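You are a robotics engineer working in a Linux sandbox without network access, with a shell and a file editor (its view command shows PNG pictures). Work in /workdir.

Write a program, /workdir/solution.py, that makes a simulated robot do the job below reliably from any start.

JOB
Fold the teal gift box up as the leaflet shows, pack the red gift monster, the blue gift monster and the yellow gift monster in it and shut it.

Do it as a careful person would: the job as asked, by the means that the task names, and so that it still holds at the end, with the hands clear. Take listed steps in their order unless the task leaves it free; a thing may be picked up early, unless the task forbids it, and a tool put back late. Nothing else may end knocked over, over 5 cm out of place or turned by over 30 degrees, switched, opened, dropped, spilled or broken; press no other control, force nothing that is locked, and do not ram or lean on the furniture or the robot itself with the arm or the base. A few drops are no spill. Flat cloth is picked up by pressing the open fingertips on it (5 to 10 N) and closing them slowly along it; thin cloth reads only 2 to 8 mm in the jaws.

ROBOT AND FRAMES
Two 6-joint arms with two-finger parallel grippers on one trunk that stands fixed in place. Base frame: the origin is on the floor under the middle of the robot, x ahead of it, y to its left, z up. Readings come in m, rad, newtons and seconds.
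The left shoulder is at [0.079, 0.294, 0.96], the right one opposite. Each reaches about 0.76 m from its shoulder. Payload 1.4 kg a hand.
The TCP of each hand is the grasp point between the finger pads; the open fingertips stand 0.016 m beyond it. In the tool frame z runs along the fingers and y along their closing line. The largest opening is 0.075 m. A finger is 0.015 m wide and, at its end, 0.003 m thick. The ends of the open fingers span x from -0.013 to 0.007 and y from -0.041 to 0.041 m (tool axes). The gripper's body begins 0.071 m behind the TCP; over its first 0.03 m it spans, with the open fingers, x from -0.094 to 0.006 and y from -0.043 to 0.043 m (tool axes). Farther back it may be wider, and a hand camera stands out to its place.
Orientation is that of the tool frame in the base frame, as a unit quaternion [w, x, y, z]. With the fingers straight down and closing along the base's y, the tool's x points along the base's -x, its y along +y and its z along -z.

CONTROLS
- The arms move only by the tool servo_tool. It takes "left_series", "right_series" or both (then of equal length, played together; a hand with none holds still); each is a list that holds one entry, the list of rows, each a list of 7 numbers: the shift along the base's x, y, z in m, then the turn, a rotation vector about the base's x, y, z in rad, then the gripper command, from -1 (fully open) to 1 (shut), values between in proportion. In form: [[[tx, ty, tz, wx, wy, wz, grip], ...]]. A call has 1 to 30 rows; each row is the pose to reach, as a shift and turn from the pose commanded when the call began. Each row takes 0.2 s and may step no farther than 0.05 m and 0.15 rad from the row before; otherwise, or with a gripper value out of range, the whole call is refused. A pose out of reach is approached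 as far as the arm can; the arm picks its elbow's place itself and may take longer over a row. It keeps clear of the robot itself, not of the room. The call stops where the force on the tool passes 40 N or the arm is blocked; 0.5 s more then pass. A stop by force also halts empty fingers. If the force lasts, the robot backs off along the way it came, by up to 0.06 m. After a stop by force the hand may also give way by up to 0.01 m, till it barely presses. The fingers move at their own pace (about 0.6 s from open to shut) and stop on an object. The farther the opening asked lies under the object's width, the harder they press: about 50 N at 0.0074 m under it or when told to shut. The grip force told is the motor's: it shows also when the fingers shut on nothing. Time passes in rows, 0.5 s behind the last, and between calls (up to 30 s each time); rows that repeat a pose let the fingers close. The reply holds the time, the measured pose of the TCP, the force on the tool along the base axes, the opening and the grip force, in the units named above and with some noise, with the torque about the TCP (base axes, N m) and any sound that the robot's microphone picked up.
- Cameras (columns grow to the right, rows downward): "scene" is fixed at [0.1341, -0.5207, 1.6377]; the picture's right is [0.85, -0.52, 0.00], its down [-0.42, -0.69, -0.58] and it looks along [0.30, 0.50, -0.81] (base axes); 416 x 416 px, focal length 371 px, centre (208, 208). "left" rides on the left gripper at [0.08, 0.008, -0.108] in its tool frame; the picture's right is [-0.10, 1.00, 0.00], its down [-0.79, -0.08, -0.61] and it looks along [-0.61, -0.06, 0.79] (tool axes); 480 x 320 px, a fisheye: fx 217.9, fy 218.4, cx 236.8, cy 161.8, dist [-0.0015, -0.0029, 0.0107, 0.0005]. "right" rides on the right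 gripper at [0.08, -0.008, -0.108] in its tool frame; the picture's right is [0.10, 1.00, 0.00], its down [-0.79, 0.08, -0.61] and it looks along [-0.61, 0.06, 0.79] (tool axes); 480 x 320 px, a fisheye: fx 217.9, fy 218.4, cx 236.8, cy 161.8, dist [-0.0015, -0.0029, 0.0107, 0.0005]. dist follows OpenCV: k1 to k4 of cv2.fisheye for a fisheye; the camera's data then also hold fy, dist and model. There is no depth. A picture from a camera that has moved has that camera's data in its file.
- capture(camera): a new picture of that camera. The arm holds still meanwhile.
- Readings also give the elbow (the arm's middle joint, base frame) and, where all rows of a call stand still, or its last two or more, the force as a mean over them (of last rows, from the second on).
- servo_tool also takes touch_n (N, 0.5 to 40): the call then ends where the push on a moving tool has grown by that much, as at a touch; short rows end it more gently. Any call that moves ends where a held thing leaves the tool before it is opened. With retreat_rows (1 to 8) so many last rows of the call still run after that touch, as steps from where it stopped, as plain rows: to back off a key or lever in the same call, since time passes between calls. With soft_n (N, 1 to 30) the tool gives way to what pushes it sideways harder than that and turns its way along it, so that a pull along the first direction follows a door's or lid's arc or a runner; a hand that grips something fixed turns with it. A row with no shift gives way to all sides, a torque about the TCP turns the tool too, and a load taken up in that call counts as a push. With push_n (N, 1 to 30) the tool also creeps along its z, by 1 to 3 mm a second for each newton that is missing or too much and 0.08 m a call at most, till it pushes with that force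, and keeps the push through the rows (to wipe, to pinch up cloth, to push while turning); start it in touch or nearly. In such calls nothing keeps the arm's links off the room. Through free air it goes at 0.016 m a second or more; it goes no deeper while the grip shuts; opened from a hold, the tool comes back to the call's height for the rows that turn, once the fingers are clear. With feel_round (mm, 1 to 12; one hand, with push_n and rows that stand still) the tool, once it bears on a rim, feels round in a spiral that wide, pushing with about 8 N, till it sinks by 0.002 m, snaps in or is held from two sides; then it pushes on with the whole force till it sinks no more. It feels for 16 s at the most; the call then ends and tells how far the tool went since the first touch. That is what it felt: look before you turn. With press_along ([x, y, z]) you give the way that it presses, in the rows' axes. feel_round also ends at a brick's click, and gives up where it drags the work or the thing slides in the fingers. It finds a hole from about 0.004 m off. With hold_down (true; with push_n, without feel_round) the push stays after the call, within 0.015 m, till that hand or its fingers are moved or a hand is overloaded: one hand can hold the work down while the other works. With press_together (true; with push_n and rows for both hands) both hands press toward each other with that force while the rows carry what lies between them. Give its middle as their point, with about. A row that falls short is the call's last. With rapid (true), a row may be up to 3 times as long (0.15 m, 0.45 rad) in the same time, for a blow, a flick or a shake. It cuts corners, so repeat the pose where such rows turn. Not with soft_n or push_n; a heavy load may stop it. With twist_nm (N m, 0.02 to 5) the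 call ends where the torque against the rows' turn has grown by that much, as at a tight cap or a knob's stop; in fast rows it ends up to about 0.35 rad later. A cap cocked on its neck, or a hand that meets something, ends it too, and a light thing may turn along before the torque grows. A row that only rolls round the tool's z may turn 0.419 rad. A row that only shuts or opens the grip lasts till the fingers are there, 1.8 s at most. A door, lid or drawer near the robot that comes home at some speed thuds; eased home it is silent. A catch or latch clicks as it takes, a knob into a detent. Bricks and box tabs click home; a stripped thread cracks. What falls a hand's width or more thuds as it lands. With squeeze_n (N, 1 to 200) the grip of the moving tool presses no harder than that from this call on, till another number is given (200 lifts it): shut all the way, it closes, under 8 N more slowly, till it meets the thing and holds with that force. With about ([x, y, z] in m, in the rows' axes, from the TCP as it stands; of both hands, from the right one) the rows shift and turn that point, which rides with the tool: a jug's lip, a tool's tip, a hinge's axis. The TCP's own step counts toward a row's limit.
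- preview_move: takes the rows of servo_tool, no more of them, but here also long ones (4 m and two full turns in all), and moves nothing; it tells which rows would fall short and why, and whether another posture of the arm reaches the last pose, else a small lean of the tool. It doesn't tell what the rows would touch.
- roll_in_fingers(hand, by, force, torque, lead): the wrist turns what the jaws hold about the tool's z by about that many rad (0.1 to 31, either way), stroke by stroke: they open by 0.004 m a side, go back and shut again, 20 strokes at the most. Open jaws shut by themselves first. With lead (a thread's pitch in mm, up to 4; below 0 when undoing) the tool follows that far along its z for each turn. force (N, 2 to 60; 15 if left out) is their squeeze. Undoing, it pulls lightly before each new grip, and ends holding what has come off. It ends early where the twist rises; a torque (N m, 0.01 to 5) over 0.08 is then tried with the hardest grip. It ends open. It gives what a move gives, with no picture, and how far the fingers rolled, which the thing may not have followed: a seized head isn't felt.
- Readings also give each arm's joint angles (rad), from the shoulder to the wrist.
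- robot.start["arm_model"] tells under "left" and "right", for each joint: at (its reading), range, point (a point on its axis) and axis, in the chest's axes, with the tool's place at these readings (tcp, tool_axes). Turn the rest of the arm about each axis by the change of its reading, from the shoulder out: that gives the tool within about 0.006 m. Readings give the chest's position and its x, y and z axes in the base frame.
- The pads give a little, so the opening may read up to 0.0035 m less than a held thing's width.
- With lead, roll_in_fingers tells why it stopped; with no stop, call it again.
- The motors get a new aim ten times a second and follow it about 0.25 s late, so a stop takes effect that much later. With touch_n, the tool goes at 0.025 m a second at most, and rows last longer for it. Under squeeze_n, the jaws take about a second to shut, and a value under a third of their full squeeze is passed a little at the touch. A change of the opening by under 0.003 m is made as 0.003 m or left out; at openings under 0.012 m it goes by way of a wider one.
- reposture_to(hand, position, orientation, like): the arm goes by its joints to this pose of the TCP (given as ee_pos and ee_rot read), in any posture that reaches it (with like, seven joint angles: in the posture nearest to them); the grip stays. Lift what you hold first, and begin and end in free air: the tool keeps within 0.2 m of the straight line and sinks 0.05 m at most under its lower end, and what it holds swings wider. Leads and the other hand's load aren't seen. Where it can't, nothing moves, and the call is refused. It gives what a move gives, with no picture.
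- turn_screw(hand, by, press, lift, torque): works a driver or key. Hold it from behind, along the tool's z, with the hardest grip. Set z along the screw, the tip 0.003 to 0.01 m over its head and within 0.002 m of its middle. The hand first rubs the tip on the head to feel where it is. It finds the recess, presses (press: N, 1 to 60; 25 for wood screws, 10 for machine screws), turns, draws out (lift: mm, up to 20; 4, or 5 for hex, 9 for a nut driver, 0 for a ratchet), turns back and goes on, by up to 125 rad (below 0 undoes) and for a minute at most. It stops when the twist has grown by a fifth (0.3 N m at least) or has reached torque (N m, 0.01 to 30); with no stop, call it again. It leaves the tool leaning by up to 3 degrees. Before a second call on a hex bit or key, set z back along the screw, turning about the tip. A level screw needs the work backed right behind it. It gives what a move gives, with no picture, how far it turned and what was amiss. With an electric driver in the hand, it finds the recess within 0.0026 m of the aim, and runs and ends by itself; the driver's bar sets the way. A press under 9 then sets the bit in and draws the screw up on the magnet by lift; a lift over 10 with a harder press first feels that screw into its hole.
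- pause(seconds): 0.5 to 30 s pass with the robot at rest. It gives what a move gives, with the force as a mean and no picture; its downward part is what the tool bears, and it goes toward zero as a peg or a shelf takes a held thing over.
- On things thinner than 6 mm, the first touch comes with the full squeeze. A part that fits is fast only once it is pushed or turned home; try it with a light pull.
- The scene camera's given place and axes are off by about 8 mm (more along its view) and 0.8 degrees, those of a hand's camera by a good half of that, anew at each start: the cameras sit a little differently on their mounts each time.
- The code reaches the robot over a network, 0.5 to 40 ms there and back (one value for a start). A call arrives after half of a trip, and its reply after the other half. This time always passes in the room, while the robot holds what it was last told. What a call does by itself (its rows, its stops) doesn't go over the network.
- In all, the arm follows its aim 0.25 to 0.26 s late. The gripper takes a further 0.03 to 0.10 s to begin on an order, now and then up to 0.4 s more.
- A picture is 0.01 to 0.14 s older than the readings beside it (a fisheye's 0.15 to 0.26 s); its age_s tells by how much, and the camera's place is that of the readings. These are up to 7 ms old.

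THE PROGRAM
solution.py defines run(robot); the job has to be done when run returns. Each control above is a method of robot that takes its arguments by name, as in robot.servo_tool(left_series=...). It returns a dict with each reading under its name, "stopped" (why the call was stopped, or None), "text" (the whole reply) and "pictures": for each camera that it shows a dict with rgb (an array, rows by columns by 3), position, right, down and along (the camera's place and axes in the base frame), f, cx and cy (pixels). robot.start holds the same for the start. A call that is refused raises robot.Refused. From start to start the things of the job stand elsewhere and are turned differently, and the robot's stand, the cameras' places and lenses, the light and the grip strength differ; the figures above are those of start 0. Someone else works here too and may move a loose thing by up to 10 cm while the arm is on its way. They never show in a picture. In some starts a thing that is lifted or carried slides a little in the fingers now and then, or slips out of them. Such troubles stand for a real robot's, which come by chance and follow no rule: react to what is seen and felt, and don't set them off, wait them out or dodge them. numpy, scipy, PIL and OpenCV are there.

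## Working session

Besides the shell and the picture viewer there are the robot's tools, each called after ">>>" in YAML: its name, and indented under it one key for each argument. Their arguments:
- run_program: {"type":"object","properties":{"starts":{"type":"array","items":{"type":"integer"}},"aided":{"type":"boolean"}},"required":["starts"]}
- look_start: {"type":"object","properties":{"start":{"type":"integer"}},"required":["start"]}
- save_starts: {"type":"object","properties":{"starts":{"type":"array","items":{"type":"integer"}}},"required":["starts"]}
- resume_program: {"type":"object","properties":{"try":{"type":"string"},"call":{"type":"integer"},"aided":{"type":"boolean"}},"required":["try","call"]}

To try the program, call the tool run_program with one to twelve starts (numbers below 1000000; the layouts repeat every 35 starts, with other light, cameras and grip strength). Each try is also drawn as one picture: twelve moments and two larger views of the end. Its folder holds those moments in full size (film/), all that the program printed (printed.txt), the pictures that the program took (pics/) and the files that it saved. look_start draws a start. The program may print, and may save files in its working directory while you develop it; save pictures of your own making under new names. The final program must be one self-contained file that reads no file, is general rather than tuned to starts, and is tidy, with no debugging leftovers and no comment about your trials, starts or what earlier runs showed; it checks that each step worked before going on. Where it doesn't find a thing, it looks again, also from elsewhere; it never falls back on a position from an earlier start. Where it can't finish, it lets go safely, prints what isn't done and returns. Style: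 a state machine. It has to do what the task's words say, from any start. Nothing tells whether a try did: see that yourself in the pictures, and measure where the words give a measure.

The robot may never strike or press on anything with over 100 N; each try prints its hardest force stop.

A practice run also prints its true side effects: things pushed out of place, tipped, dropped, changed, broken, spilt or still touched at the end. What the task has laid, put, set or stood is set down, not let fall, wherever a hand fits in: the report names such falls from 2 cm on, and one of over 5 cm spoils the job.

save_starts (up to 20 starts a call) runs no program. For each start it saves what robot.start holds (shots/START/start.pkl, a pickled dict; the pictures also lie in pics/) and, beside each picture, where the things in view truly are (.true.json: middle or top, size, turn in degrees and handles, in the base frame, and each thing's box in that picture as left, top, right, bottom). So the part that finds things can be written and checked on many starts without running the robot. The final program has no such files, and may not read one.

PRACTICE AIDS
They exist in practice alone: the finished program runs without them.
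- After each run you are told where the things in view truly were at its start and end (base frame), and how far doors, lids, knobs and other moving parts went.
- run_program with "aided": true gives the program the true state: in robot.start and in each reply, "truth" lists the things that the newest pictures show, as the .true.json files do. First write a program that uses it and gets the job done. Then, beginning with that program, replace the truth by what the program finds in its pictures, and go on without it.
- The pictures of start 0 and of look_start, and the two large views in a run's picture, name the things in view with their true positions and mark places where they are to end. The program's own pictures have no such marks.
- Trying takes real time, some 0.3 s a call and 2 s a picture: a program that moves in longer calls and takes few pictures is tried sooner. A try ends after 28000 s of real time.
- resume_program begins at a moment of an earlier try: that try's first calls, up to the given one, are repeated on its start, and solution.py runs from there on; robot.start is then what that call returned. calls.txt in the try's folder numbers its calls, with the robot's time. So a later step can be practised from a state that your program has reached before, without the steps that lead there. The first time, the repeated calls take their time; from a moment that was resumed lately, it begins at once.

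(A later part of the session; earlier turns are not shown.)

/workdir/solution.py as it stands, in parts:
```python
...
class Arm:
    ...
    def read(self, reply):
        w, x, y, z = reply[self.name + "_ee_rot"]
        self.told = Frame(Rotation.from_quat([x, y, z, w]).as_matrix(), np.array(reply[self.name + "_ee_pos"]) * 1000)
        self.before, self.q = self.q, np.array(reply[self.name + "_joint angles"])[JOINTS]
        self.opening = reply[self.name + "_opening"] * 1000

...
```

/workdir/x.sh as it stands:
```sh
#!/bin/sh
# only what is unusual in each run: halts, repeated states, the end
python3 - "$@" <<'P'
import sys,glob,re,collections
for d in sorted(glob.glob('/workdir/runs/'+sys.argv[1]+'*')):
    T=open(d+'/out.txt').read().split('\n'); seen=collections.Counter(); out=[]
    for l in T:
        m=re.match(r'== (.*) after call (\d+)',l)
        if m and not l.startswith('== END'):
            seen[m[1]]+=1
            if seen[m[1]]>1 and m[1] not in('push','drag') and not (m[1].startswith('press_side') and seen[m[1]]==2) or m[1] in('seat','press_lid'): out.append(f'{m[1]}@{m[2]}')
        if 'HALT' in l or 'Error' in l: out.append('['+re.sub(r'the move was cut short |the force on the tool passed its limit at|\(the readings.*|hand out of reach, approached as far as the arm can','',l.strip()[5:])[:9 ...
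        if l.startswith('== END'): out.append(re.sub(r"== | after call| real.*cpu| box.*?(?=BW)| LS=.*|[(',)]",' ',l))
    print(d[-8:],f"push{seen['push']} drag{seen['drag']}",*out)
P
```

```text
truly, at the start (base frame, m): teal gift box middle [0.46, 0.11, 0.741], turned -117.0 degrees; gift monster middle [0.466, -0.161, 0.76], turned -110.0 degrees; teal gift box inside top [0.461, 0.109, 0.743], turned -117.0 degrees; gift monster middle [0.542, -0.19, 0.759], turned -110.0 degrees; gift monster middle [0.617, -0.217, 0.76], turned -110.0 degrees; teal gift box right front ear middle [0.319, 0.054, 0.741], turned to -0.0 degrees (shut 90.0, open 0.0); teal gift box front wall middle [0.372, 0.155, 0.741], turned to -0.0 degrees (shut 90.0, open 0.0); teal gift box wall top middle [0.347, 0.167, 0.741], turned to -0.0 degrees (shut 90.0, open 0.0); teal gift box inner wall middle [0.322, 0.18, 0.741], turned to 0.0 degrees (shut 90.0, open 0.0); teal gift box right side middle [0.409, 0.009, 0.741], turned to 0.0 degrees (shut 90.0, open 0.0); teal gift box left front ear middle [0.422, 0.257, 0.741], turned to -0.0 degrees (shut 90.0, open 0.0); teal gift box right back ear middle [0.496, -0.035, 0.741], turned to 0.0 degrees (shut 90.0, open 0.0); teal gift box back wall middle [0.548, 0.066, 0.741], turned to -0.0 degrees (shut 90.0, open 0.0); teal gift box left side middle [0.511, 0.212, 0.741], turned to 0.0 degrees (shut 90.0, open 0.0); teal gift box left back ear middle [0.599, 0.167, 0.741], turned to 0.0 degrees (shut 90.0, open 0.0); teal gift box right lid wing middle [0.588, -0.07, 0.741], turned to 0.0 degrees (shut 90.0, open 0.0)
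truly, at the end (base frame, m): teal gift box wall top middle [0.404, -0.02, 0.791], turned to 86.2 degrees (shut 90.0, open 0.0); teal gift box front wall middle [0.403, -0.023, 0.766], turned to 89.4 degrees (shut 90.0, open 0.0); teal gift box inner wall middle [0.404, -0.016, 0.767], turned to 92.9 degrees (shut 90.0, open 0.0); teal gift box back wall middle [0.414, 0.126, 0.766], turned to 87.6 degrees (shut 90.0, open 0.0); teal gift box lid middle [0.409, 0.058, 0.788], turned to 94.8 degrees (shut 90.0, open 0.0); teal gift box left lid wing middle [0.326, 0.062, 0.769], turned to 94.2 degrees (shut 90.0, open 0.0); teal gift box left side middle [0.32, 0.058, 0.766], turned to 89.8 degrees (shut 90.0, open 0.0); teal gift box right side middle [0.497, 0.045, 0.766], turned to 91.1 degrees (shut 90.0, open 0.0); gift tray middle [0.541, -0.189, 0.745], turned -110.0 degrees
truly, parts that move: teal gift box right front ear turns from 90 (shut) to 0 (open) degrees: -0 at the start, -78.6 to 172 on the way, 89.6 at the end; teal gift box front wall turns from 90 (shut) to 0 (open) degrees: -0 at the start, -0 to 90.8 on the way, 89.4 at the end; teal gift box wall top turns from 90 (shut) to 0 (open) degrees: -0 at the start, -0 to 98.1 on the way, 86.2 at the end; teal gift box inner wall turns from 90 (shut) to 0 (open) degrees: 0 at the start, 0 to 110 on the way, 92.9 at the end; teal gift box right side turns from 90 (shut) to 0 (open) degrees: 0 at the start, -0.1 to 160.9 on the way, 91.1 at the end; teal gift box left front ear turns from 90 (shut) to 0 (open) degrees: -0 at the start, -78.4 to 172 on the way, 89.6 at the end; teal gift box right back ear turns from 90 (shut) to 0 (open) degrees: 0 at the start, -78.5 to 172 on the way, 89.5 at the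 end; teal gift box back wall turns from 90 (shut) to 0 (open) degrees: -0 at the start, -1.9 to 90.5 on the way, 87.6 at the end

start 126: the program ran to its end; ended at 784 s after 488 calls; force stops 0; side effects: none; picture: runs/105_start126/film.png
truly, at the start (base frame, m): teal gift box middle [0.341, 0.238, 0.741], turned 5.0 degrees; gift monster middle [0.494, -0.134, 0.76], turned 71.0 degrees; teal gift box inside top [0.34, 0.24, 0.743], turned 5.0 degrees; gift monster middle [0.417, -0.109, 0.759], turned 72.0 degrees; gift monster middle [0.341, -0.084, 0.76], turned 72.0 degrees; teal gift box front wall middle [0.349, 0.14, 0.741], turned to -0.0 degrees (shut 90.0, open 0.0); teal gift box wall top middle [0.352, 0.112, 0.741], turned to -0.0 degrees (shut 90.0, open 0.0); gift tray middle [0.417, -0.109, 0.745], turned 72.0 degrees; teal gift box inner wall middle [0.354, 0.085, 0.741], turned to -0.0 degrees (shut 90.0, open 0.0); teal gift box left side middle [0.227, 0.228, 0.741], turned to 0.0 degrees (shut 90.0, open 0.0); teal gift box right side middle [0.454, 0.249, 0.741], turned to 0.0 degrees (shut 90.0, open 0.0); teal gift box left front ear middle [0.236, 0.129, 0.741], turned to -0.0 degrees (shut 90.0, open 0.0); teal gift box right front ear middle [0.463, 0.149, 0.741], turned to -0.0 degrees (shut 90.0, open 0.0); teal gift box back wall middle [0.332, 0.337, 0.741], turned to -0.0 degrees (shut 90.0, open 0.0); teal gift box left back ear middle [0.219, 0.326, 0.741], turned to 0.0 degrees (shut 90.0, open 0.0); teal gift box right back ear middle [0.445, 0.346, 0.741], turned to 0.0 degrees (shut 90.0, open 0.0)
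truly, at the end (base frame, m): teal gift box wall top middle [0.421, 0.003, 0.791], turned to 83.7 degrees (shut 90.0, open 0.0); teal gift box front wall middle [0.421, 0.0, 0.766], turned to 89.5 degrees (shut 90.0, open 0.0); teal gift box inner wall middle [0.422, 0.007, 0.767], turned to 95.4 degrees (shut 90.0, open 0.0); teal gift box back wall middle [0.435, 0.148, 0.766], turned to 87.6 degrees (shut 90.0, open 0.0); gift tray middle [0.417, -0.109, 0.745], turned 72.0 degrees; teal gift box lid middle [0.429, 0.081, 0.788], turned to 94.8 degrees (shut 90.0, open 0.0); teal gift box left lid wing middle [0.346, 0.086, 0.769], turned to 94.0 degrees (shut 90.0, open 0.0); teal gift box left side middle [0.34, 0.082, 0.766], turned to 91.5 degrees (shut 90.0, open 0.0); teal gift box right side middle [0.516, 0.065, 0.766], turned to 90.5 degrees (shut 90.0, open 0.0); orange jumper middle [0.613, -0.387, 0.769], its own corners (two of the hem, then the upper outer ends) [[0.719, -0.394, 0.744], [0.515, -0.458, 0.743], [0.559, -0.398, 0.743], [0.61, -0.336, 0.743]], the middle of its top edge [0.644, -0.442, 0.741], 17% lying open; gift box leaflet middle [0.826, 0.286, 0.873], turned -86.0 degrees
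truly, parts that move: teal gift box front wall turns from 90 (shut) to 0 (open) degrees: -0 at the start, -0 to 90.7 on the way, 89.5 at the end; teal gift box wall top turns from 90 (shut) to 0 (open) degrees: -0 at the start, -0 to 98.5 on the way, 83.7 at the end; teal gift box inner wall turns from 90 (shut) to 0 (open) degrees: -0 at the start, -0 to 110.2 on the way, 95.4 at the end; teal gift box left side turns from 90 (shut) to 0 (open) degrees: 0 at the start, -1.2 to 161 on the way, 91.5 at the end; teal gift box right side turns from 90 (shut) to 0 (open) degrees: 0 at the start, -0.1 to 160.3 on the way, 90.5 at the end; teal gift box left front ear turns from 90 (shut) to 0 (open) degrees: -0 at the start, -78.6 to 172 on the way, 89.6 at the end; teal gift box right front ear turns from 90 (shut) to 0 (open) degrees: -0 at the start, -76.4 to 172 on the way, 89.6 at the end; teal gift box back wall turns from 90 (shut) to 0 (open) degrees: -0 at the start, -1.8 to 90.5 on the way, 87.6 at the end

start 127: the program ran to its end; ended at 770 s after 483 calls; force stops 0; side effects: none; picture: runs/105_start127/film.png
truly, at the start (base frame, m): teal gift box middle [0.342, 0.158, 0.741], turned 10.0 degrees; gift monster middle [0.281, -0.115, 0.76], turned -126.0 degrees; teal gift box inside top [0.342, 0.16, 0.743], turned 10.0 degrees; gift monster middle [0.347, -0.163, 0.759], turned -126.0 degrees; gift monster middle [0.413, -0.209, 0.76], turned -126.0 degrees; gift tray middle [0.347, -0.162, 0.745], turned -126.0 degrees; teal gift box inner wall middle [0.37, 0.007, 0.741], turned to -0.0 degrees (shut 90.0, open 0.0); teal gift box left side middle [0.231, 0.138, 0.741], turned to 0.0 degrees (shut 90.0, open 0.0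); teal gift box front wall middle [0.36, 0.061, 0.741], turned to -0.0 degrees (shut 90.0, open 0.0); teal gift box wall top middle [0.365, 0.034, 0.741], turned to -0.0 degrees (shut 90.0, open 0.0); teal gift box left front ear middle [0.249, 0.04, 0.741], turned to -0.0 degrees (shut 90.0, open 0.0); teal gift box back wall middle [0.325, 0.255, 0.741], turned to -0.0 degrees (shut 90.0, open 0.0); teal gift box left back ear middle [0.213, 0.235, 0.741], turned to 0.0 degrees (shut 90.0, open 0.0); teal gift box right side middle [0.454, 0.179, 0.741], turned to 0.0 degrees (shut 90.0, open 0.0); teal gift box right front ear middle [0.472, 0.08, 0.741], turned to -0.0 degrees (shut 90.0, open 0.0); teal gift box right back ear middle [0.436, 0.275, 0.741], turned to 0.0 degrees (shut 90.0, open 0.0)
truly, at the end (base frame, m): teal gift box wall top middle [0.388, -0.032, 0.791], turned to 85.7 degrees (shut 90.0, open 0.0); teal gift box front wall middle [0.388, -0.035, 0.766], turned to 89.4 degrees (shut 90.0, open 0.0); teal gift box inner wall middle [0.389, -0.028, 0.767], turned to 93.4 degrees (shut 90.0, open 0.0); teal gift box back wall middle [0.413, 0.112, 0.766], turned to 87.6 degrees (shut 90.0, open 0.0); gift tray middle [0.347, -0.162, 0.745], turned -126.0 degrees; teal gift box lid middle [0.401, 0.045, 0.787], turned to 95.1 degrees (shut 90.0, open 0.0); teal gift box left lid wing middle [0.319, 0.057, 0.769], turned to 94.5 degrees (shut 90.0, open 0.0); teal gift box left side middle [0.313, 0.053, 0.766], turned to 90.6 degrees (shut 90.0, open 0.0); teal gift box right side middle [0.487, 0.023, 0.766], turned to 91.2 degrees (shut 90.0, open 0.0)
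truly, parts that move: teal gift box inner wall turns from 90 (shut) to 0 (open) degrees: -0 at the start, -0 to 109.4 on the way, 93.4 at the end; teal gift box left side turns from 90 (shut) to 0 (open) degrees: 0 at the start, -2.8 to 161.4 on the way, 90.6 at the end; teal gift box front wall turns from 90 (shut) to 0 (open) degrees: -0 at the start, -0 to 90.7 on the way, 89.4 at the end; teal gift box wall top turns from 90 (shut) to 0 (open) degrees: -0 at the start, -0.1 to 98.6 on the way, 85.7 at the end; teal gift box left front ear turns from 90 (shut) to 0 (open) degrees: -0 at the start, -78.9 to 172 on the way, 89.6 at the end; teal gift box back wall turns from 90 (shut) to 0 (open) degrees: -0 at the start, -1.8 to 90.6 on the way, 87.6 at the end; teal gift box left back ear turns from 90 (shut) to 0 (open) degrees: 0 at the start, -78.9 to 172.1 on the way, 89.5 at the end; teal gift box right side turns from 90 (shut) to 0 (open) degrees: 0 at the start, -0.1 to 160.2 on the way, 91.2 at the end
```

```bash
cd /workdir; cp -r src old/src_105; ./x.sh 105; for d in runs/105_*; do echo $(basename $d) $(grep " MON " $d/out.txt | tail -1 | sed 's/.*|//'); done; python3 build_final.py /tmp/final.py; wc /tmp/final.py; cat build_final.py
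```

```text
start113 push3 drag4 back_wall@350  END   done     463 t=718.8 =50 BW=88 LID=95 LF=85 
start114 push0 drag4 back_wall@315  END   done     428 t=676.3 =47 BW=88 LID=95 LF=85 
start115 push1 drag3 back_wall@318  END   done     430 t=672.3 =41 BW=88 LID=95 LF=84 
start116 push0 drag3 back_wall@300  END   done     413 t=650.0 =42 BW=88 LID=95 LF=85 
start118 push1 drag3 back_wall@312  END   done     425 t=670.6 =41 BW=88 LID=95 LF=84 
start119 push1 drag3 back_wall@309  END   done     422 t=677.6 =53 BW=88 LID=95 LF=85? 
start121 push2 drag3 fold_ear right back@210 back_wall@343  END   done     456 t=713.0 =46 BW=88 LID=95 LF=84 
start122 push0 drag3 back_wall@316  END   done     429 t=675.6 =40 BW=88 LID=95 LF=85 
start125 push4 drag4 [29 (stopped in row 5 (left hand):  40 N ] [55 (stopped in row 9 (right hand):  40 N ] [232 (stopped in row 2 (left hand):  40 N ] fold_ear right back@241 back_wall@387  END   done     499 t=763.5 =54 BW=88 LID=95 LF=85 
start126 push3 drag5 press_wing right@326 press_wing right@351 back_wall@376  END   done     488 t=783.4 =53 BW=88 LID=95 LF=85 
start127 push5 drag4 back_wall@372  END   done     483 t=770.3 =57 BW=88 LID=95 LF=85 
start137 push3 drag5 back_wall@363 [440 the yellow monster is not where it was] pack yellow@447  END   done     491 t=815.8 =128 BW=88 LID=95 LF=84 
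105_start113 [39, 29, 18] [2, -16, 19] [2, -16, 19]
105_start114 [-39, 44, 19] [36, 43, 18] [-3, -6, 19]
105_start115 [-40, 34, 19] [36, 37, 18] [-5, -3, 19]
105_start116 [-42, 38, 19] [26, 42, 18] [-2, -8, 19]
105_start118 [-46, 34, 19] [31, 32, 18] [-7, -7, 19]
105_start119 [-42, 35, 19] [36, 31, 18] [-6, -13, 19]
105_start121 [-46, 33, 19] [45, 34, 18] [6, -2, 19]
105_start122 [-35, 32, 19] [40, 35, 18] [2, -7, 19]
105_start125 [-40, 35, 19] [38, 38, 18] [1, -2, 19]
105_start126 [-38, 35, 19] [38, 38, 18] [0, -1, 19]
105_start127 [-33, 38, 19] [41, 33, 18] [5, -7, 19]
105_start137 [-48, 23, 19] [31, 29, 18] [-7, -16, 19]
unused global _
unused argument ways arm
unused argument ways arm
unused argument ways arm
1937 lines, longest 174
  1936  14074 108792 /tmp/final.py
"""Builds the final solution.py from src/, without the development hooks."""
import ast, glob, re, sys
src = ''.join(open(f).read() for f in sorted(glob.glob('/workdir/src/[a-y]_*.py')))
lines = src.split('\n'); drop = set()
for node in ast.walk(ast.parse(src)):
    if isinstance(node, ast.Expr) and isinstance(node.value, ast.Call) and ast.unparse(node.value.func) in ('self.rep', 'self.note', 'self.note_monsters'):
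        drop |= set(range(node.lineno - 1, node.end_lineno))
    if isinstance(node, ast.FunctionDef) and node.name in ('rep', 'note', 'note_monsters'):
        drop |= set(range(node.lineno - 1, node.end_lineno + 1))
drop |= {i for i, l in enumerate(lines) if l.endswith('# dev')}
out = '\n'.join(l for i, l in enumerate(lines) if i not in drop)
for a, b in (("            except Halt as e:\n                WHY.append((step, str(e)))\n", "            except Halt:\n                continue\n        return None\n"),
             ("  # final", "")):
    assert out.count(a) == 1, a
    out = out.replace(a, b)
out = re.sub(r'\n{4,}', '\n\n\n', out).strip('\n') + '\n'
tree = ast.parse(out)
open(sys.argv[1] if len(sys.argv) > 1 else '/workdir/solution.py', 'w').write(out)

# unused names
loads = {n.id for n in ast.walk(tree) if isinstance(n, ast.Name) and isinstance(n.ctx, ast.Load)}
attrs = {n.attr for n in ast.walk(tree) if isinstance(n, ast.Attribute) and isinstance(n.ctx, ast.Load)}
strings = ' '.join(n.value for n in ast.walk(tree) if isinstance(n, ast.Constant) and isinstance(n.value, str))
for node in tree.body:
    names = [a.asname or a.name for a in node.names] if isinstance(node, (ast.Import, ast.ImportFrom)) else [node.name] if hasattr(node, 'name') else [n.id for n in ast.walk(node) if isinstance(n, ast.Name) and isinstance(n.ctx, ast.Store)]
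    for n in names:
        if n not in loads and n != 'run': print('unused global', n)
    if isinstance(node, ast.ClassDef):
        for f in node.body:
            if isinstance(f, ast.FunctionDef) and f.name not in attrs and not f.name.startswith('__') and f.name not in strings: print('unused method', node.name, f.name)
for n in ast.walk(tree):
    if isinstance(n, ast.Attribute) and isinstance(n.ctx, ast.Store) and n.attr not in attrs: print('unused attribute', n.attr, n.lineno)
    if isinstance(n, ast.FunctionDef):
        used = {m.id for m in ast.walk(n) if isinstance(m, ast.Name) and isinstance(m.ctx, ast.Load)}
        for m in ast.walk(n):
            if isinstance(m, ast.Name) and isinstance(m.ctx, ast.Store) and m.id not in used and m.id != '_': print('unused variable', n.name, m.id, m.lineno)
        for a in n.args.args:
            if a.arg not in used and a.arg != 'self': print('unused argument', n.name, a.arg)
print(len(out.split('\n')), 'lines, longest', max(map(len, out.split('\n'))))
```

```bash
cd /workdir; grep " MON " runs/105_start113/out.txt | tail -4; awk '/^== press_wing right/{p=1} /^== back_wall/{p=0} p' runs/105_start126/out.txt | sed 's/FW=.*LLW/LLW/; s/RS=.*RLW/RLW/' | cut -c1-200; awk '/^== fold_ear right back/{p=1} /^== tip_/{p=0} p' runs/105_start121/out.txt | cut -c1-200;  awk '/^== fold_ear right back/{p=1} /^== tip_/{p=0} p' runs/105_start125/out.txt | cut -c1-200; sed -n 8,24p runs/105_start125/out.txt | cut -c1-200
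```

```text
424 MON r[-46, 25] b[37, 30] y[5, -168] ['blue', 'red'] | [-41, 27, 19] [40, 30, 18] [9, -167, 20]
427 MON r[-46, 21] b[35, 28] y[3, -168] ['blue', 'red'] | [-41, 27, 19] [40, 30, 18] [9, -167, 20]
444 MON r[-44, 27] b[39, 33] y[-1, -15] ['blue', 'red', 'yellow'] | [-41, 27, 19] [40, 30, 18] [2, -14, 19]
463 MON r[-39, 30] b[44, 35] y[3, -12] ['blue', 'red', 'yellow'] | [39, 29, 18] [2, -16, 19] [2, -16, 19]
== press_wing right after call 312 t=500.4
316 READY [-4.1 -6.2 -1.3] 39005 157 LBE:95/89 RBE:98/91 | 
317 rocked: L tip(-18 177 4) err(-0 -8 1) F(1 1 -11) g0.0 | box [352 133 773] -89 t25 LLW=94 RLW=46
318 ready: R tip(113 201 23) err(5 -6 -8) F(-1 0 -1) g29.8 | box [352 133 773] -89 t25 LLW=94 RLW=46
319 135: R tip(47 184 11) err(-4 -22 -23) F(-1 0 -3) g29.8 | box [352 133 773] -89 t25 LLW=94 RLW=41
320 top: R tip(48 184 5) err(7 -21 -9) F(-4 3 -11) g29.4 | box [352 133 773] -89 t26 LLW=94 RLW=41
326 LOOK [-2.7 -4.6 -0.9] 81867 0 LS:96/91 LBE:96/89 RS:95/90 RBE:98/91 | box [344 133 741] -89 t0 LLW=94 RLW=41
== press_wing right after call 326 t=523.0
330 READY [-3.8 -6.  -1.4] 39061 116 LBE:96/89 RS:95/90 RBE:98/91 | 
331 rocked: L tip(-18 182 5) err(-1 -3 1) F(1 1 -11) g0.0 | box [353 134 773] -89 t25 LLW=94 RLW=41
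332 ready: R tip(113 199 24) err(0 -7 -7) F(0 0 1) g29.8 | box [353 134 773] -89 t25 LLW=94 RLW=41
333 135: R tip(43 184 11) err(-5 -22 -26) F(-1 1 -3) g29.8 | box [353 134 773] -89 t25 LLW=94 RLW=43
334 top: R tip(44 184 5) err(6 -22 -9) F(-4 3 -11) g29.3 | box [353 134 773] -89 t25 LLW=94 RLW=43
340 LOOK [-4.3 -6.  -1.2] 81039 0 LBE:96/89 RS:95/90 RBE:98/91 | box [345 134 741] -89 t0 LLW=94 RLW=43
== drag after call 340 t=545.0
344 READY [-5.7 -6.5 -1.3] 32705 420 LBE:96/89 RBE:98/91 | 
345 taken (-1, 0, 0, 1) -> [340. 130. -70.]: L tip(-88 -3 23) err(0 -3 -3) F(-0 0 2) g2.2 | box [345 132 742] -89 t0 LLW=94 RLW=43?
346 dragged: L tip(-85 -35 24) err(0 -3 -2) F(-0 0 2) g2.2 | box [340 135 741] -70 t0 LLW=94 RLW=43?
351 LOOK [-4.8 -5.2 -1.1] 93063 0 LBE:96/89 LLW:99/94 RBE:98/91 | box [341 135 741] -70 t0 LLW=94 RLW=43?
== press_wing right after call 351 t=562.2
355 READY [-5.1 -6.3 -1.3] 30793 106 LS:96/92 LBE:96/89 RBE:98/91 | 
356 rocked: L tip(-19 179 6) err(-1 -6 2) F(2 3 -13) g0.0 | box [349 138 773] -71 t25 LLW=94 RLW=43
357 ready: R tip(113 201 18) err(1 -7 -12) F(-0 1 0) g30.0 | box [349 138 773] -71 t25 LLW=94 RLW=43
358 135: R tip(46 203 21) err(-7 -5 -15) F(-1 -2 -3) g29.8 | box [349 138 773] -71 t25 LLW=94 RLW=166
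359 top: R tip(47 202 12) err(3 -5 -4) F(-2 2 -9) g29.5 | box [349 138 773] -71 t25 LLW=94 RLW=172
365 LOOK [-3.7 -4.4 -0.2] 81132 5 LS:96/92 LBE:96/89 LLW:99/94 RBE:98/91 RLW:88/95 | box [342 135 741] -71 t0 LLW=94 RLW=95
== drag after call 365 t=585.6
369 READY [-3.3 -9.6  0.4] 32906 105 BW:21/25 LS:96/92 LBE:96/89 LLW:99/94 RS:97/90 RBE:98/91 | 
370 taken (-1, 0, 0, 1) -> [415.  70. -10.]: L tip(-91 -1 24) err(-2 -1 -3) F(0 -0 2) g2.2 | box [344 134 742] -70 t0 LLW=94 RLW=95?
371 dragged: L tip(37 -30 25) err(-3 -4 -2) F(0 1 -0) g2.2 | box [418  74 742] -9 t0 LLW=94 RLW=95?
376 LOOK [-4.9 -5.4 -0.3] 101957 0 LS:96/92 LBE:96/89 LLW:99/94 | box [418  74 741] -9 t0 LLW=94 RLW=95
== fold_ear right back after call 192 t=276.0
196 READY [-10.   -0.1  -0.6] 55895 599 LS:93/88 | 
198 beside: R tip(157 113 24) err(-2 4 4) F(0 0 0) g29.6 | box [437 122 741] -86 t0 LS=88 LFE=92 LBE=92 RS=86 RFE=94 RBE=-36
199 begun: R tip(82 100 19) err(-5 -9 -5) F(-0 -0 -0) g56.3 | box [437 122 741] -86 t0 LS=88 LFE=92 LBE=92 RS=92 RFE=94 RBE=-7
200 swept: R tip(93 53 18) err(2 -11 -9) F(-1 1 -2) g55.8 | box [437 122 741] -86 t0 LS=88 LFE=92 LBE=92 RS=92 RFE=94 RBE=-7
   ODD 201 stopped in row 7 (right hand): the held thing left the tool; the commanded pose is now the measured one
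202 pinched: R tip(100 44 28) err(0 -6 -5) F(1 -0 2) g2.1 | box [437 122 741] -86 t0 LS=88 LFE=92 LBE=92 RS=70 RFE=94 RBE=-8
210 LOOK [-8.2  0.6 -0.5] 85652 2 LS:93/88 | box [437 122 741] -86 t0 LS=88 LFE=92 LBE=92 RS=89 RFE=94 RBE=-8
== fold_ear right back after call 210 t=299.7
214 READY [-9.5  0.1 -0.6] 53753 655 LS:93/88 | 
216 beside: R tip(129 113 24) err(-0 4 5) F(-1 2 -2) g30.1 | box [438 121 741] -86 t0 LS=88 LFE=92 LBE=92 RS=89 RFE=94 RBE=-8
217 begun: R tip(81 103 26) err(-6 -6 2) F(-0 -1 -1) g55.7 | box [438 121 741] -86 t0 LS=88 LFE=92 LBE=92 RS=88 RFE=94 RBE=64
218 swept: R tip(89 58 26) err(-1 -6 -2) F(-1 1 -4) g55.8 | box [438 121 741] -86 t0 LS=88 LFE=92 LBE=92 RS=89 RFE=94 RBE=146
219 pinched: R tip(98 48 28) err(-1 -2 -5) F(2 -2 3) g6.6 | box [437 120 741] -87 t0 LS=88 LFE=92 LBE=92 RS=68 RFE=94 RBE=172
225 LOOK [-8.5  1.8 -0.1] 87199 230 LS:93/88 RBE:98/91 | box [438 119 741] -87 t0 LS=88 LFE=92 LBE=92 RS=90 RFE=94 RBE=91
== fold_ear right back after call 219 t=310.3
223 READY [ 5.  -3.2 -0.8] 58130 468 LS:93/89 | 
225 beside: R tip(156 109 21) err(-2 -0 2) F(1 -0 1) g29.5 | box [430 122 741] -90 t0 LS=88 LFE=93 LBE=92 RS=92 RFE=93 RBE=-41
226 begun: R tip(101 120 24) err(13 10 -0) F(-3 -2 -1) g55.7 | box [430 122 741] -90 t0 LS=88 LFE=93 LBE=92 RS=92 RFE=93 RBE=-43
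227 swept: R tip(125 83 21) err(32 17 -7) F(-5 -5 0) g56.7 | box [425 119 743] -93 t1 LS=86 LFE=93 LBE=92 RS=81 RFE=93 RBE=-70
228 insisted: R tip(124 82 20) err(31 16 -7) F(-5 -5 0) g56.7 | box [425 119 743] -93 t1 LS=86 LFE=93 LBE=92 RS=81 RFE=93 RBE=-70
229 insisted: R tip(125 82 20) err(32 16 -8) F(-4 -6 1) g56.7 | box [425 118 743] -93 t1 LS=86 LFE=93 LBE=92 RS=81 RFE=93 RBE=-70
230 insisted: R tip(125 81 20) err(32 16 -8) F(-5 -7 1) g56.7 | box [425 118 743] -93 t1 LS=86 LFE=93 LBE=92 RS=81 RFE=93 RBE=-70
231 insisted: R tip(125 80 19) err(32 15 -9) F(-5 -8 1) g56.7 | box [425 118 743] -93 t1 LS=86 LFE=93 LBE=92 RS=81 RFE=93 RBE=-70
   ODD 232 stopped in row 2 (left hand): the force on the tool passed its limit at 40 N (the readings are from after the stop); the commanded pose is now the mea
   HALT 232 the move was cut short (stopped in row 2 (left hand): the force on the tool passed its limit at 40 N (the readings are from after the stop); the commanded pose is now the measured one) 
241 LOOK [ 4.6 -2.4 -0.8] 90670 108 LS:88/82 RS:90/84 | box [424 117 741] -94 t0 LS=82 LFE=93 LBE=92 RS=84 RFE=93 RBE=-36
== fold_ear right back after call 241 t=334.8
245 READY [ 3.7 -2.5 -0.8] 60337 500 LS:86/82 | 
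248 beside: R tip(159 105 18) err(2 -4 -1) F(0 -0 0) g29.5 | box [424 114 741] -94 t0 LS=82 LFE=93 LBE=92 RS=84 RFE=93 RBE=-36
249 begun: R tip(81 103 26) err(-5 -6 2) F(1 -2 0) g56.1 | box [424 114 741] -94 t0 LS=82 LFE=93 LBE=92 RS=86 RFE=93 RBE=69
250 swept: R tip(90 56 24) err(-0 -9 -3) F(-0 0 -2) g56.4 | box [424 114 741] -94 t0 LS=82 LFE=93 LBE=92 RS=88 RFE=93 RBE=144
251 pinched: R tip(100 47 27) err(1 -3 -6) F(1 -1 2) g7.1 | box [424 114 741] -94 t0 LS=82 LFE=93 LBE=92 RS=68 RFE=93 RBE=172
257 LOOK [ 4.7 -2.1 -0.9] 90604 140 RBE:97/92 | box [424 113 741] -94 t0 LS=82 LFE=93 LBE=92 RS=92 RFE=93 RBE=92
== drag after call 257 t=355.0
261 READY [ 4.6 -2.5 -0.9] 49063 462 RBE:97/92 | 
262 taken (-1, 0, 0, 1) -> [428. 130. -84.]: L tip(-91 -4 22) err(0 -4 -4) F(-0 0 1) g2.0 | box [425 113 741] -94 t0 LS=86 LFE=93 LBE=92 RS=92 RFE=93 RBE=92
263 dragged: L tip(-105 -24 23) err(3 -4 -3) F(-1 1 2) g2.0 | box [420 127 742] -84 t0 LS=86 LFE=93 LBE=92 RS=92 RFE=93 RBE=92
268 LOOK [ 4.2 -0.9 -0.7] 97020 55 RBE:97/92 | box [420 127 742] -84 t0 LS=86 LFE=93 LBE=92 RS=92 RFE=93 RBE=92
 24 LOOK [ 1.7 -1.6 -0.2] 135213 0  | box [460 110 741] -117 t0 
== push after call 24 t=26.6
 28 READY [ 4.6 -2.6 -0.3] 16193 0  | 
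   ODD 29 stopped in row 5 (left hand): the force on the tool passed its limit at 40 N (the readings are from after the stop); the commanded pose is now the mea
   HALT 29 the move was cut short (stopped in row 5 (left hand): the force on the tool passed its limit at 40 N (the readings are from after the stop); the commanded pose is now the measured one) 
 38 LOOK [ 1.8 -2.1 -0.3] 151278 0  | box [455 109 742] -116 t0 
== push after call 38 t=51.5
 42 READY [ 4.2 -4.  -0.5] 16279 0  | 
 43 down [-104  135    0] [ 31. -50.  12.] -> [ 400.  100. -105.] goal [428 130 -83]: L tip(-124 139 7) err(-0 -5 7) F(-1 5 -9) g0.0 | box [455 109 742] -116 t0 
 44 pushed: L tip(-102 60 6) err(-3 -1 -0) F(1 -3 -2) g0.0 | box [400 100 741] -104 t0 
 49 LOOK [ 1.  -1.5 -0.5] 131191 0  | box [395 100 742] -103 t0 
== push after call 49 t=69.7
 53 READY [ 1.2 -0.7 -0.5] 55144 0  | 
 54 down [104 135   0] [-41.  20.  20.] -> [425. 135. -84.] goal [428 130 -83]: R tip(128 140 -2) err(3 -4 -2) F(-0 0 -2) g0.0 | box [395 100 742] -103 t0 
   ODD 55 stopped in row 9 (right hand): the force on the tool passed its limit at 40 N (the readings are from after the stop); the commanded pose is now the me
   HALT 55 the move was cut short (stopped in row 9 (right hand): the force on the tool passed its limit at 40 N (the readings are from after the stop); the commanded pose is now the measured one) 
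 64 LOOK [ 2.4 -2.3 -0.9] 127556 0  | box [409 116 742] -95 t0 
```

```bash
cd /workdir; for d in runs/10[45]_*; do awk -v d=$(basename $d) '/^== press_wing right/{p=1;n++} /^== [db]/{p=0} p&&/ready:|135:|top:/{match($0,/R tip\([^)]*\) err\([^)]*\)/); t=substr($0,RSTART+2,RLENGTH-2); match($0,/RLW=-?[0-9]+/); e=substr($0,RSTART+4,RLENGTH-4); match($0,/box \[[^]]*\] -?[0-9]+/); b=substr($0,RSTART,RLENGTH); if($0~/ready/) printf "%s %s",d,b; printf " | %s %s",t,e; if($0~/top/) print ""}' $d/out.txt; done | cut -c5-200
```

```text
start117 box [357 124 774] -83 | tip(110 200 24) err(1 -6 -7) 46 | tip(49 203 23) err(-2 -3 -12) 160 | tip(48 204 14) err(6 -2 -1) 172
start120 box [349 113 774] -92 | tip(112 204 23) err(4 -3 -9) 48 | tip(47 204 22) err(-4 -3 -13) 162 | tip(47 204 14) err(6 -3 -0) 172
start123 box [318 170 774] -78 | tip(113 202 21) err(4 -4 -10) 46 | tip(53 206 22) err(2 -1 -13) 162 | tip(54 206 13) err(7 11 16) 172
start131 box [342 127 773] -89 | tip(112 202 20) err(3 -5 -11) 45 | tip(51 203 21) err(-0 -4 -14) 161 | tip(52 204 12) err(10 -2 -3) 172
start136 box [351 120 773] -94 | tip(113 203 20) err(4 -4 -10) 45 | tip(54 202 19) err(3 -4 -16) 170 | tip(56 203 14) err(13 -3 -0) 172
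start141 box [369 121 774] -91 | tip(110 203 23) err(1 -4 -7) 43 | tip(51 205 22) err(-0 -2 -12) 161 | tip(51 205 13) err(9 -2 -1) 172
start143 box [346 128 773] -92 | tip(111 201 22) err(3 -6 -9) 45 | tip(51 204 22) err(-0 -3 -13) 164 | tip(51 205 15) err(10 -2 0) 172
start113 box [337 134 773] -90 | tip(111 203 24) err(3 -4 -8) 46 | tip(53 205 21) err(2 -2 -14) 162 | tip(54 205 12) err(12 -1 -2) 172
start114 box [344 135 774] -90 | tip(111 202 22) err(3 -5 -10) 46 | tip(50 206 25) err(-1 -1 -10) 157 | tip(51 207 13) err(9 0 -1) 172
start115 box [338 138 773] -87 | tip(113 203 23) err(4 -4 -8) 46 | tip(59 205 24) err(7 -2 -11) 146 | tip(56 204 10) err(14 -2 -4) 172
start116 box [335 131 773] -89 | tip(111 201 23) err(3 -6 -8) 46 | tip(54 203 20) err(3 -4 -14) 166 | tip(54 203 14) err(12 -3 -1) 172
start118 box [344 124 774] -90 | tip(109 205 26) err(1 -2 -6) 46 | tip(53 203 22) err(1 -4 -13) 163 | tip(53 202 13) err(11 -4 -2) 172
start119 box [347 137 773] -89 | tip(111 199 20) err(2 -7 -11) 46 | tip(53 201 21) err(1 -5 -13) 159 | tip(52 203 12) err(10 -4 -3) 172
start121 box [350 127 773] -90 | tip(112 201 22) err(3 -6 -8) 44 | tip(48 206 24) err(-3 -1 -11) 159 | tip(46 205 13) err(4 -1 -2) 172
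start122 box [339 125 773] -92 | tip(112 202 24) err(3 -4 -7) 44 | tip(55 204 21) err(3 -3 -13) 165 | tip(55 204 14) err(13 -3 -1) 172
start125 box [331 132 773] -90 | tip(112 200 20) err(3 -6 -10) 44 | tip(44 207 27) err(-7 1 -8) 160 | tip(44 206 15) err(3 -1 0) 172
start126 box [352 133 773] -89 | tip(113 201 23) err(5 -6 -8) 46 | tip(47 184 11) err(-4 -22 -23) 41 | tip(48 184 5) err(7 -21 -9) 41
start126 box [353 134 773] -89 | tip(113 199 24) err(0 -7 -7) 41 | tip(43 184 11) err(-5 -22 -26) 43 | tip(44 184 5) err(6 -22 -9) 43
start126 box [349 138 773] -71 | tip(113 201 18) err(1 -7 -12) 43 | tip(46 203 21) err(-7 -5 -15) 166 | tip(47 202 12) err(3 -5 -4) 172
start127 box [328 130 774] -89 | tip(112 203 23) err(4 -4 -8) 47 | tip(52 203 24) err(1 -3 -11) 159 | tip(52 204 15) err(10 -3 -0) 172
start137 box [341 178 774] -89 | tip(112 203 22) err(3 -4 -9) 44 | tip(50 205 23) err(-2 -2 -12) 156 | tip(47 204 10) err(5 -3 -4) 172
```

```bash
cd /workdir; python3 build_final.py; wc -l solution.py; python3 -c "import ast;ast.parse(open('solution.py').read())"; sed -n 1,200p solution.py
```

```text
unused global _
unused argument ways arm
unused argument ways arm
unused argument ways arm
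1937 lines, longest 174
1936 solution.py
"""Folds the teal gift box from its flat blank, packs the three gift monsters in it and shuts it.

It follows the leaflet: sides, ears, front wall, back wall, the lid's wings and flap; then the monsters and the lid.
Between steps a model of the box is fitted to the hand cameras' pictures. Its folds tell whether the last step
worked and which comes next, and its place whether the box must first be moved to where the arms reach well.
"""
import re
from collections import Counter
from contextlib import suppress
from copy import copy
from itertools import accumulate, islice, product

import cv2
import numpy as np
from scipy.ndimage import map_coordinates
from scipy.spatial import cKDTree
from scipy.spatial.transform import Rotation
from scipy.stats import theilslopes

# Lengths are in millimetres, angles in degrees and forces in newtons unless said otherwise.
TABLE = 740.0
EYE = np.eye(3)


class Halt(Exception):
    """A step cannot be carried on."""


def sin(a):
    return np.sin(np.radians(a))


def cos(a):
    return np.cos(np.radians(a))


def wrap(a):
    return (a + 180) % 360 - 180


def norm(v):
    return np.linalg.norm(v, axis=-1)


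def unit(v):
    return v / (norm(v)[..., None] + 1e-12)


def dot(a, b):
    return (a * b).sum(-1)


def expr(w):
    """Rotation matrix of a rotation vector in radians."""
    return cv2.Rodrigues(np.asarray(w, float))[0]


def logr(R):
    return Rotation.from_matrix(R).as_rotvec()


def rot(x=0.0, y=0.0, z=0.0):
    return expr(np.radians([x, y, z]))


def aim(tilt=0.0, pitch=0.0, roll=0.0, yaw=0.0):
    """Tool orientation in the box's axes. At zero the fingers point down and close along x, with the
    camera to the front; tilt swings them toward +x, pitch toward +y, roll turns the camera toward +x."""
    return rot(z=yaw) @ rot(y=-tilt) @ rot(x=pitch) @ rot(z=90 + roll) @ np.diag([-1.0, 1.0, -1.0])


class Frame:
    """A rigid frame."""

    def __init__(self, R=EYE, p=(0, 0, 0)):
        self.R, self.p = np.array(R, float), np.array(p, float)

    def __call__(self, points):
        return self.p + np.asarray(points, float) @ self.R.T

    def local(self, points):
        return (np.asarray(points, float) - self.p) @ self.R

    def sub(self, R=EYE, at=(0, 0, 0)):
        return Frame(self.R @ R, self(at))

    def turned(self, R, about):
        return self.sub(R, about - R @ about)

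    def __matmul__(self, other):
        return self.sub(other.R, other.p)

    def inverse(self):
        return Frame(self.R.T, -self.p @ self.R)

    def nudged(self, twist):
        """Shifted and turned (radians) along its own axes."""
        return self.sub(expr(twist[3:]), twist[:3])

    def twist_to(self, other):
        return np.r_[self.local(other.p), logr(self.R.T @ other.R)]


WORLD = Frame()


def on_table(x, y, yaw):
    return Frame(rot(z=yaw), (x, y, TABLE))


def placed(places, local):
    """Places on the table (x, y, yaw), from those given relative to other places."""
    (x, y, yaw), (u, v, turn) = np.moveaxis(places, -1, 0), np.moveaxis(local, -1, 0)
    return np.stack([x + cos(yaw) * u - sin(yaw) * v, y + sin(yaw) * u + cos(yaw) * v, yaw + turn], -1)


# ---------------------------------------------------------------- arms

JOINTS = [0, 1, 3, 4, 5, 6]
STIFFNESS = np.array([80, 80, 80, 10, 10, 10]) * 1e3    # N mm per radian
OPEN = 75.0
ELBOW_BENT = 0.4    # radians; a straighter elbow gains no reach
JOINT_ROOM = np.array([0.04, 0.04, 0.24, 0.04, 0.04, 0.04])    # radians that planned poses keep from the joints' ends
MAX_LEAD = 100.0    # a command much farther from the tool than this counts as blocked
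PALM = np.array([*product((7, -44, -94), (-45, 45), (-71, -90))])
WRIST = np.array([*product((-75, -13), (-31, 31), (-130, -190)), *product([96], (-18, 18), (-102, -128))])
FINGER = np.array([(0, 2, 16), (7, 11, -20), (-42, 11, -20), (7, 17, -41), (-68, 11, -41), (7, 22, -62), (-44, 16, -62), (-94, 10, -62), (7, 0, -62)])


def hand_parts(gap):
    """Points on the parts of a hand, in its own frame."""
    return [WRIST, PALM] + [(FINGER + (0, gap / 2, 0)) * (1, s, 1) for s in (-1, 1)]


def meets_trunk(tool, margin=0):
    """Whether the hand would meet the robot's trunk or a shoulder."""
    x, y, z = tool([(80, 0, -115), (0, 0, 0), (-20, 35, -90), (-20, -35, -90), (-80, 27, -65), (-80, -27, -65), (-44, 0, -170)]).T
    return np.any((x < 196 + margin) & (z < 878 + margin) | (norm(np.c_[x, abs(y), z] - (80, 303, 960)) < 95 + min(0, margin)))


class Chain:
    """Kinematics of one arm; joint angles are in radians."""

    def __init__(self, model, chest):
        self.points = (np.array(model["point"])[JOINTS] + chest) * 1000
        axes = np.array(model["axis"])[JOINTS]
        self.axes = axes / norm(axes)[:, None]
        self.zero = np.array(model["at"])[JOINTS]
        self.low, self.high = np.array(model["range"])[JOINTS].T
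        self.low[2] = ELBOW_BENT
        self.tool = Frame(expr(logr(np.array(model["tool_axes"]).T)), (np.array(model["tcp"]) + chest) * 1000)

    def links(self, q):
        """The tool's frame, and each joint's place and axis."""
        R, t, points, axes = EYE, np.zeros(3), np.empty((6, 3)), np.empty((6, 3))
        for i in range(6):
            points[i], axes[i] = R @ self.points[i] + t, R @ self.axes[i]
            R = R @ expr(self.axes[i] * (q[i] - self.zero[i]))
            t = points[i] - R @ self.points[i]
        return Frame(R @ self.tool.R, R @ self.tool.p + t), points, axes

    def pose(self, q):
        return self.links(q)[0]

    def jacobian(self, q, point=(0, 0, 0)):
        tool, points, axes = self.links(q)
        return np.cross(axes, tool(point) - points).T

    def solve(self, goal, q, point=(0, 0, 0)):
        """Joint angles that bring this point of the tool to its goal, the tool leaning where it must.
        With them come the distance and the angle (degrees) that are left."""
        low, high, target = self.low + JOINT_ROOM, self.high - 0.04, goal(point)
        for i in range(80):
            tool, points, axes = self.links(q)
            weight = 200 if i < 20 else 25
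            e = np.r_[target - tool(point), weight * logr(goal.R @ tool.R.T)]
            J = np.vstack([np.cross(axes, tool(point) - points).T, weight * axes.T])
            pull = J.T @ e
            J = J * ~((q <= low) & (pull < 0) | (q >= high) & (pull > 0))
            dq = np.linalg.solve(J.T @ J + (1 + 0.05 * e @ e + 30 * norm(e[:3])) * np.eye(6), J.T @ e)
            if e @ e < 1e-4 or i > 20 and np.abs(dq).max() < 1e-4:
                break
            q = np.clip(q + dq * min(1, 0.4 / np.abs(dq).max()), low, high)
        return q, norm(e[:3]), np.degrees(norm(e[3:]) / weight)


class Way:
    """A way-point: a point of the hand goes to `at` in `frame`, with the tool turned as R and pushing with `push`.
    `finger` picks that point: the middle of the tips (0), the tip on the tool's +y (1) or -y (-1) side.
    An `escape` may begin too near other things."""

    def __init__(self, frame, at, R, gap=None, finger=0, push=(0, 0, 0), point=(0, 0, 16), step=40, turn=8, rows=1, stay=0, slack=10, margin=0, escape=False):
        self.at, self.R, self.push = frame(at), frame.R @ R, frame.R @ np.array(push, float)
        self.gap, self.finger, self.point, self.margin, self.escape = gap, finger, np.array(point, float), margin, escape
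        self.step, self.turn, self.rows, self.stay, self.slack = step, np.radians(turn), rows, stay, slack

    def offset(self, gap):
        return self.point + (0, self.finger * gap / 2, 0)

    def tool(self):
```

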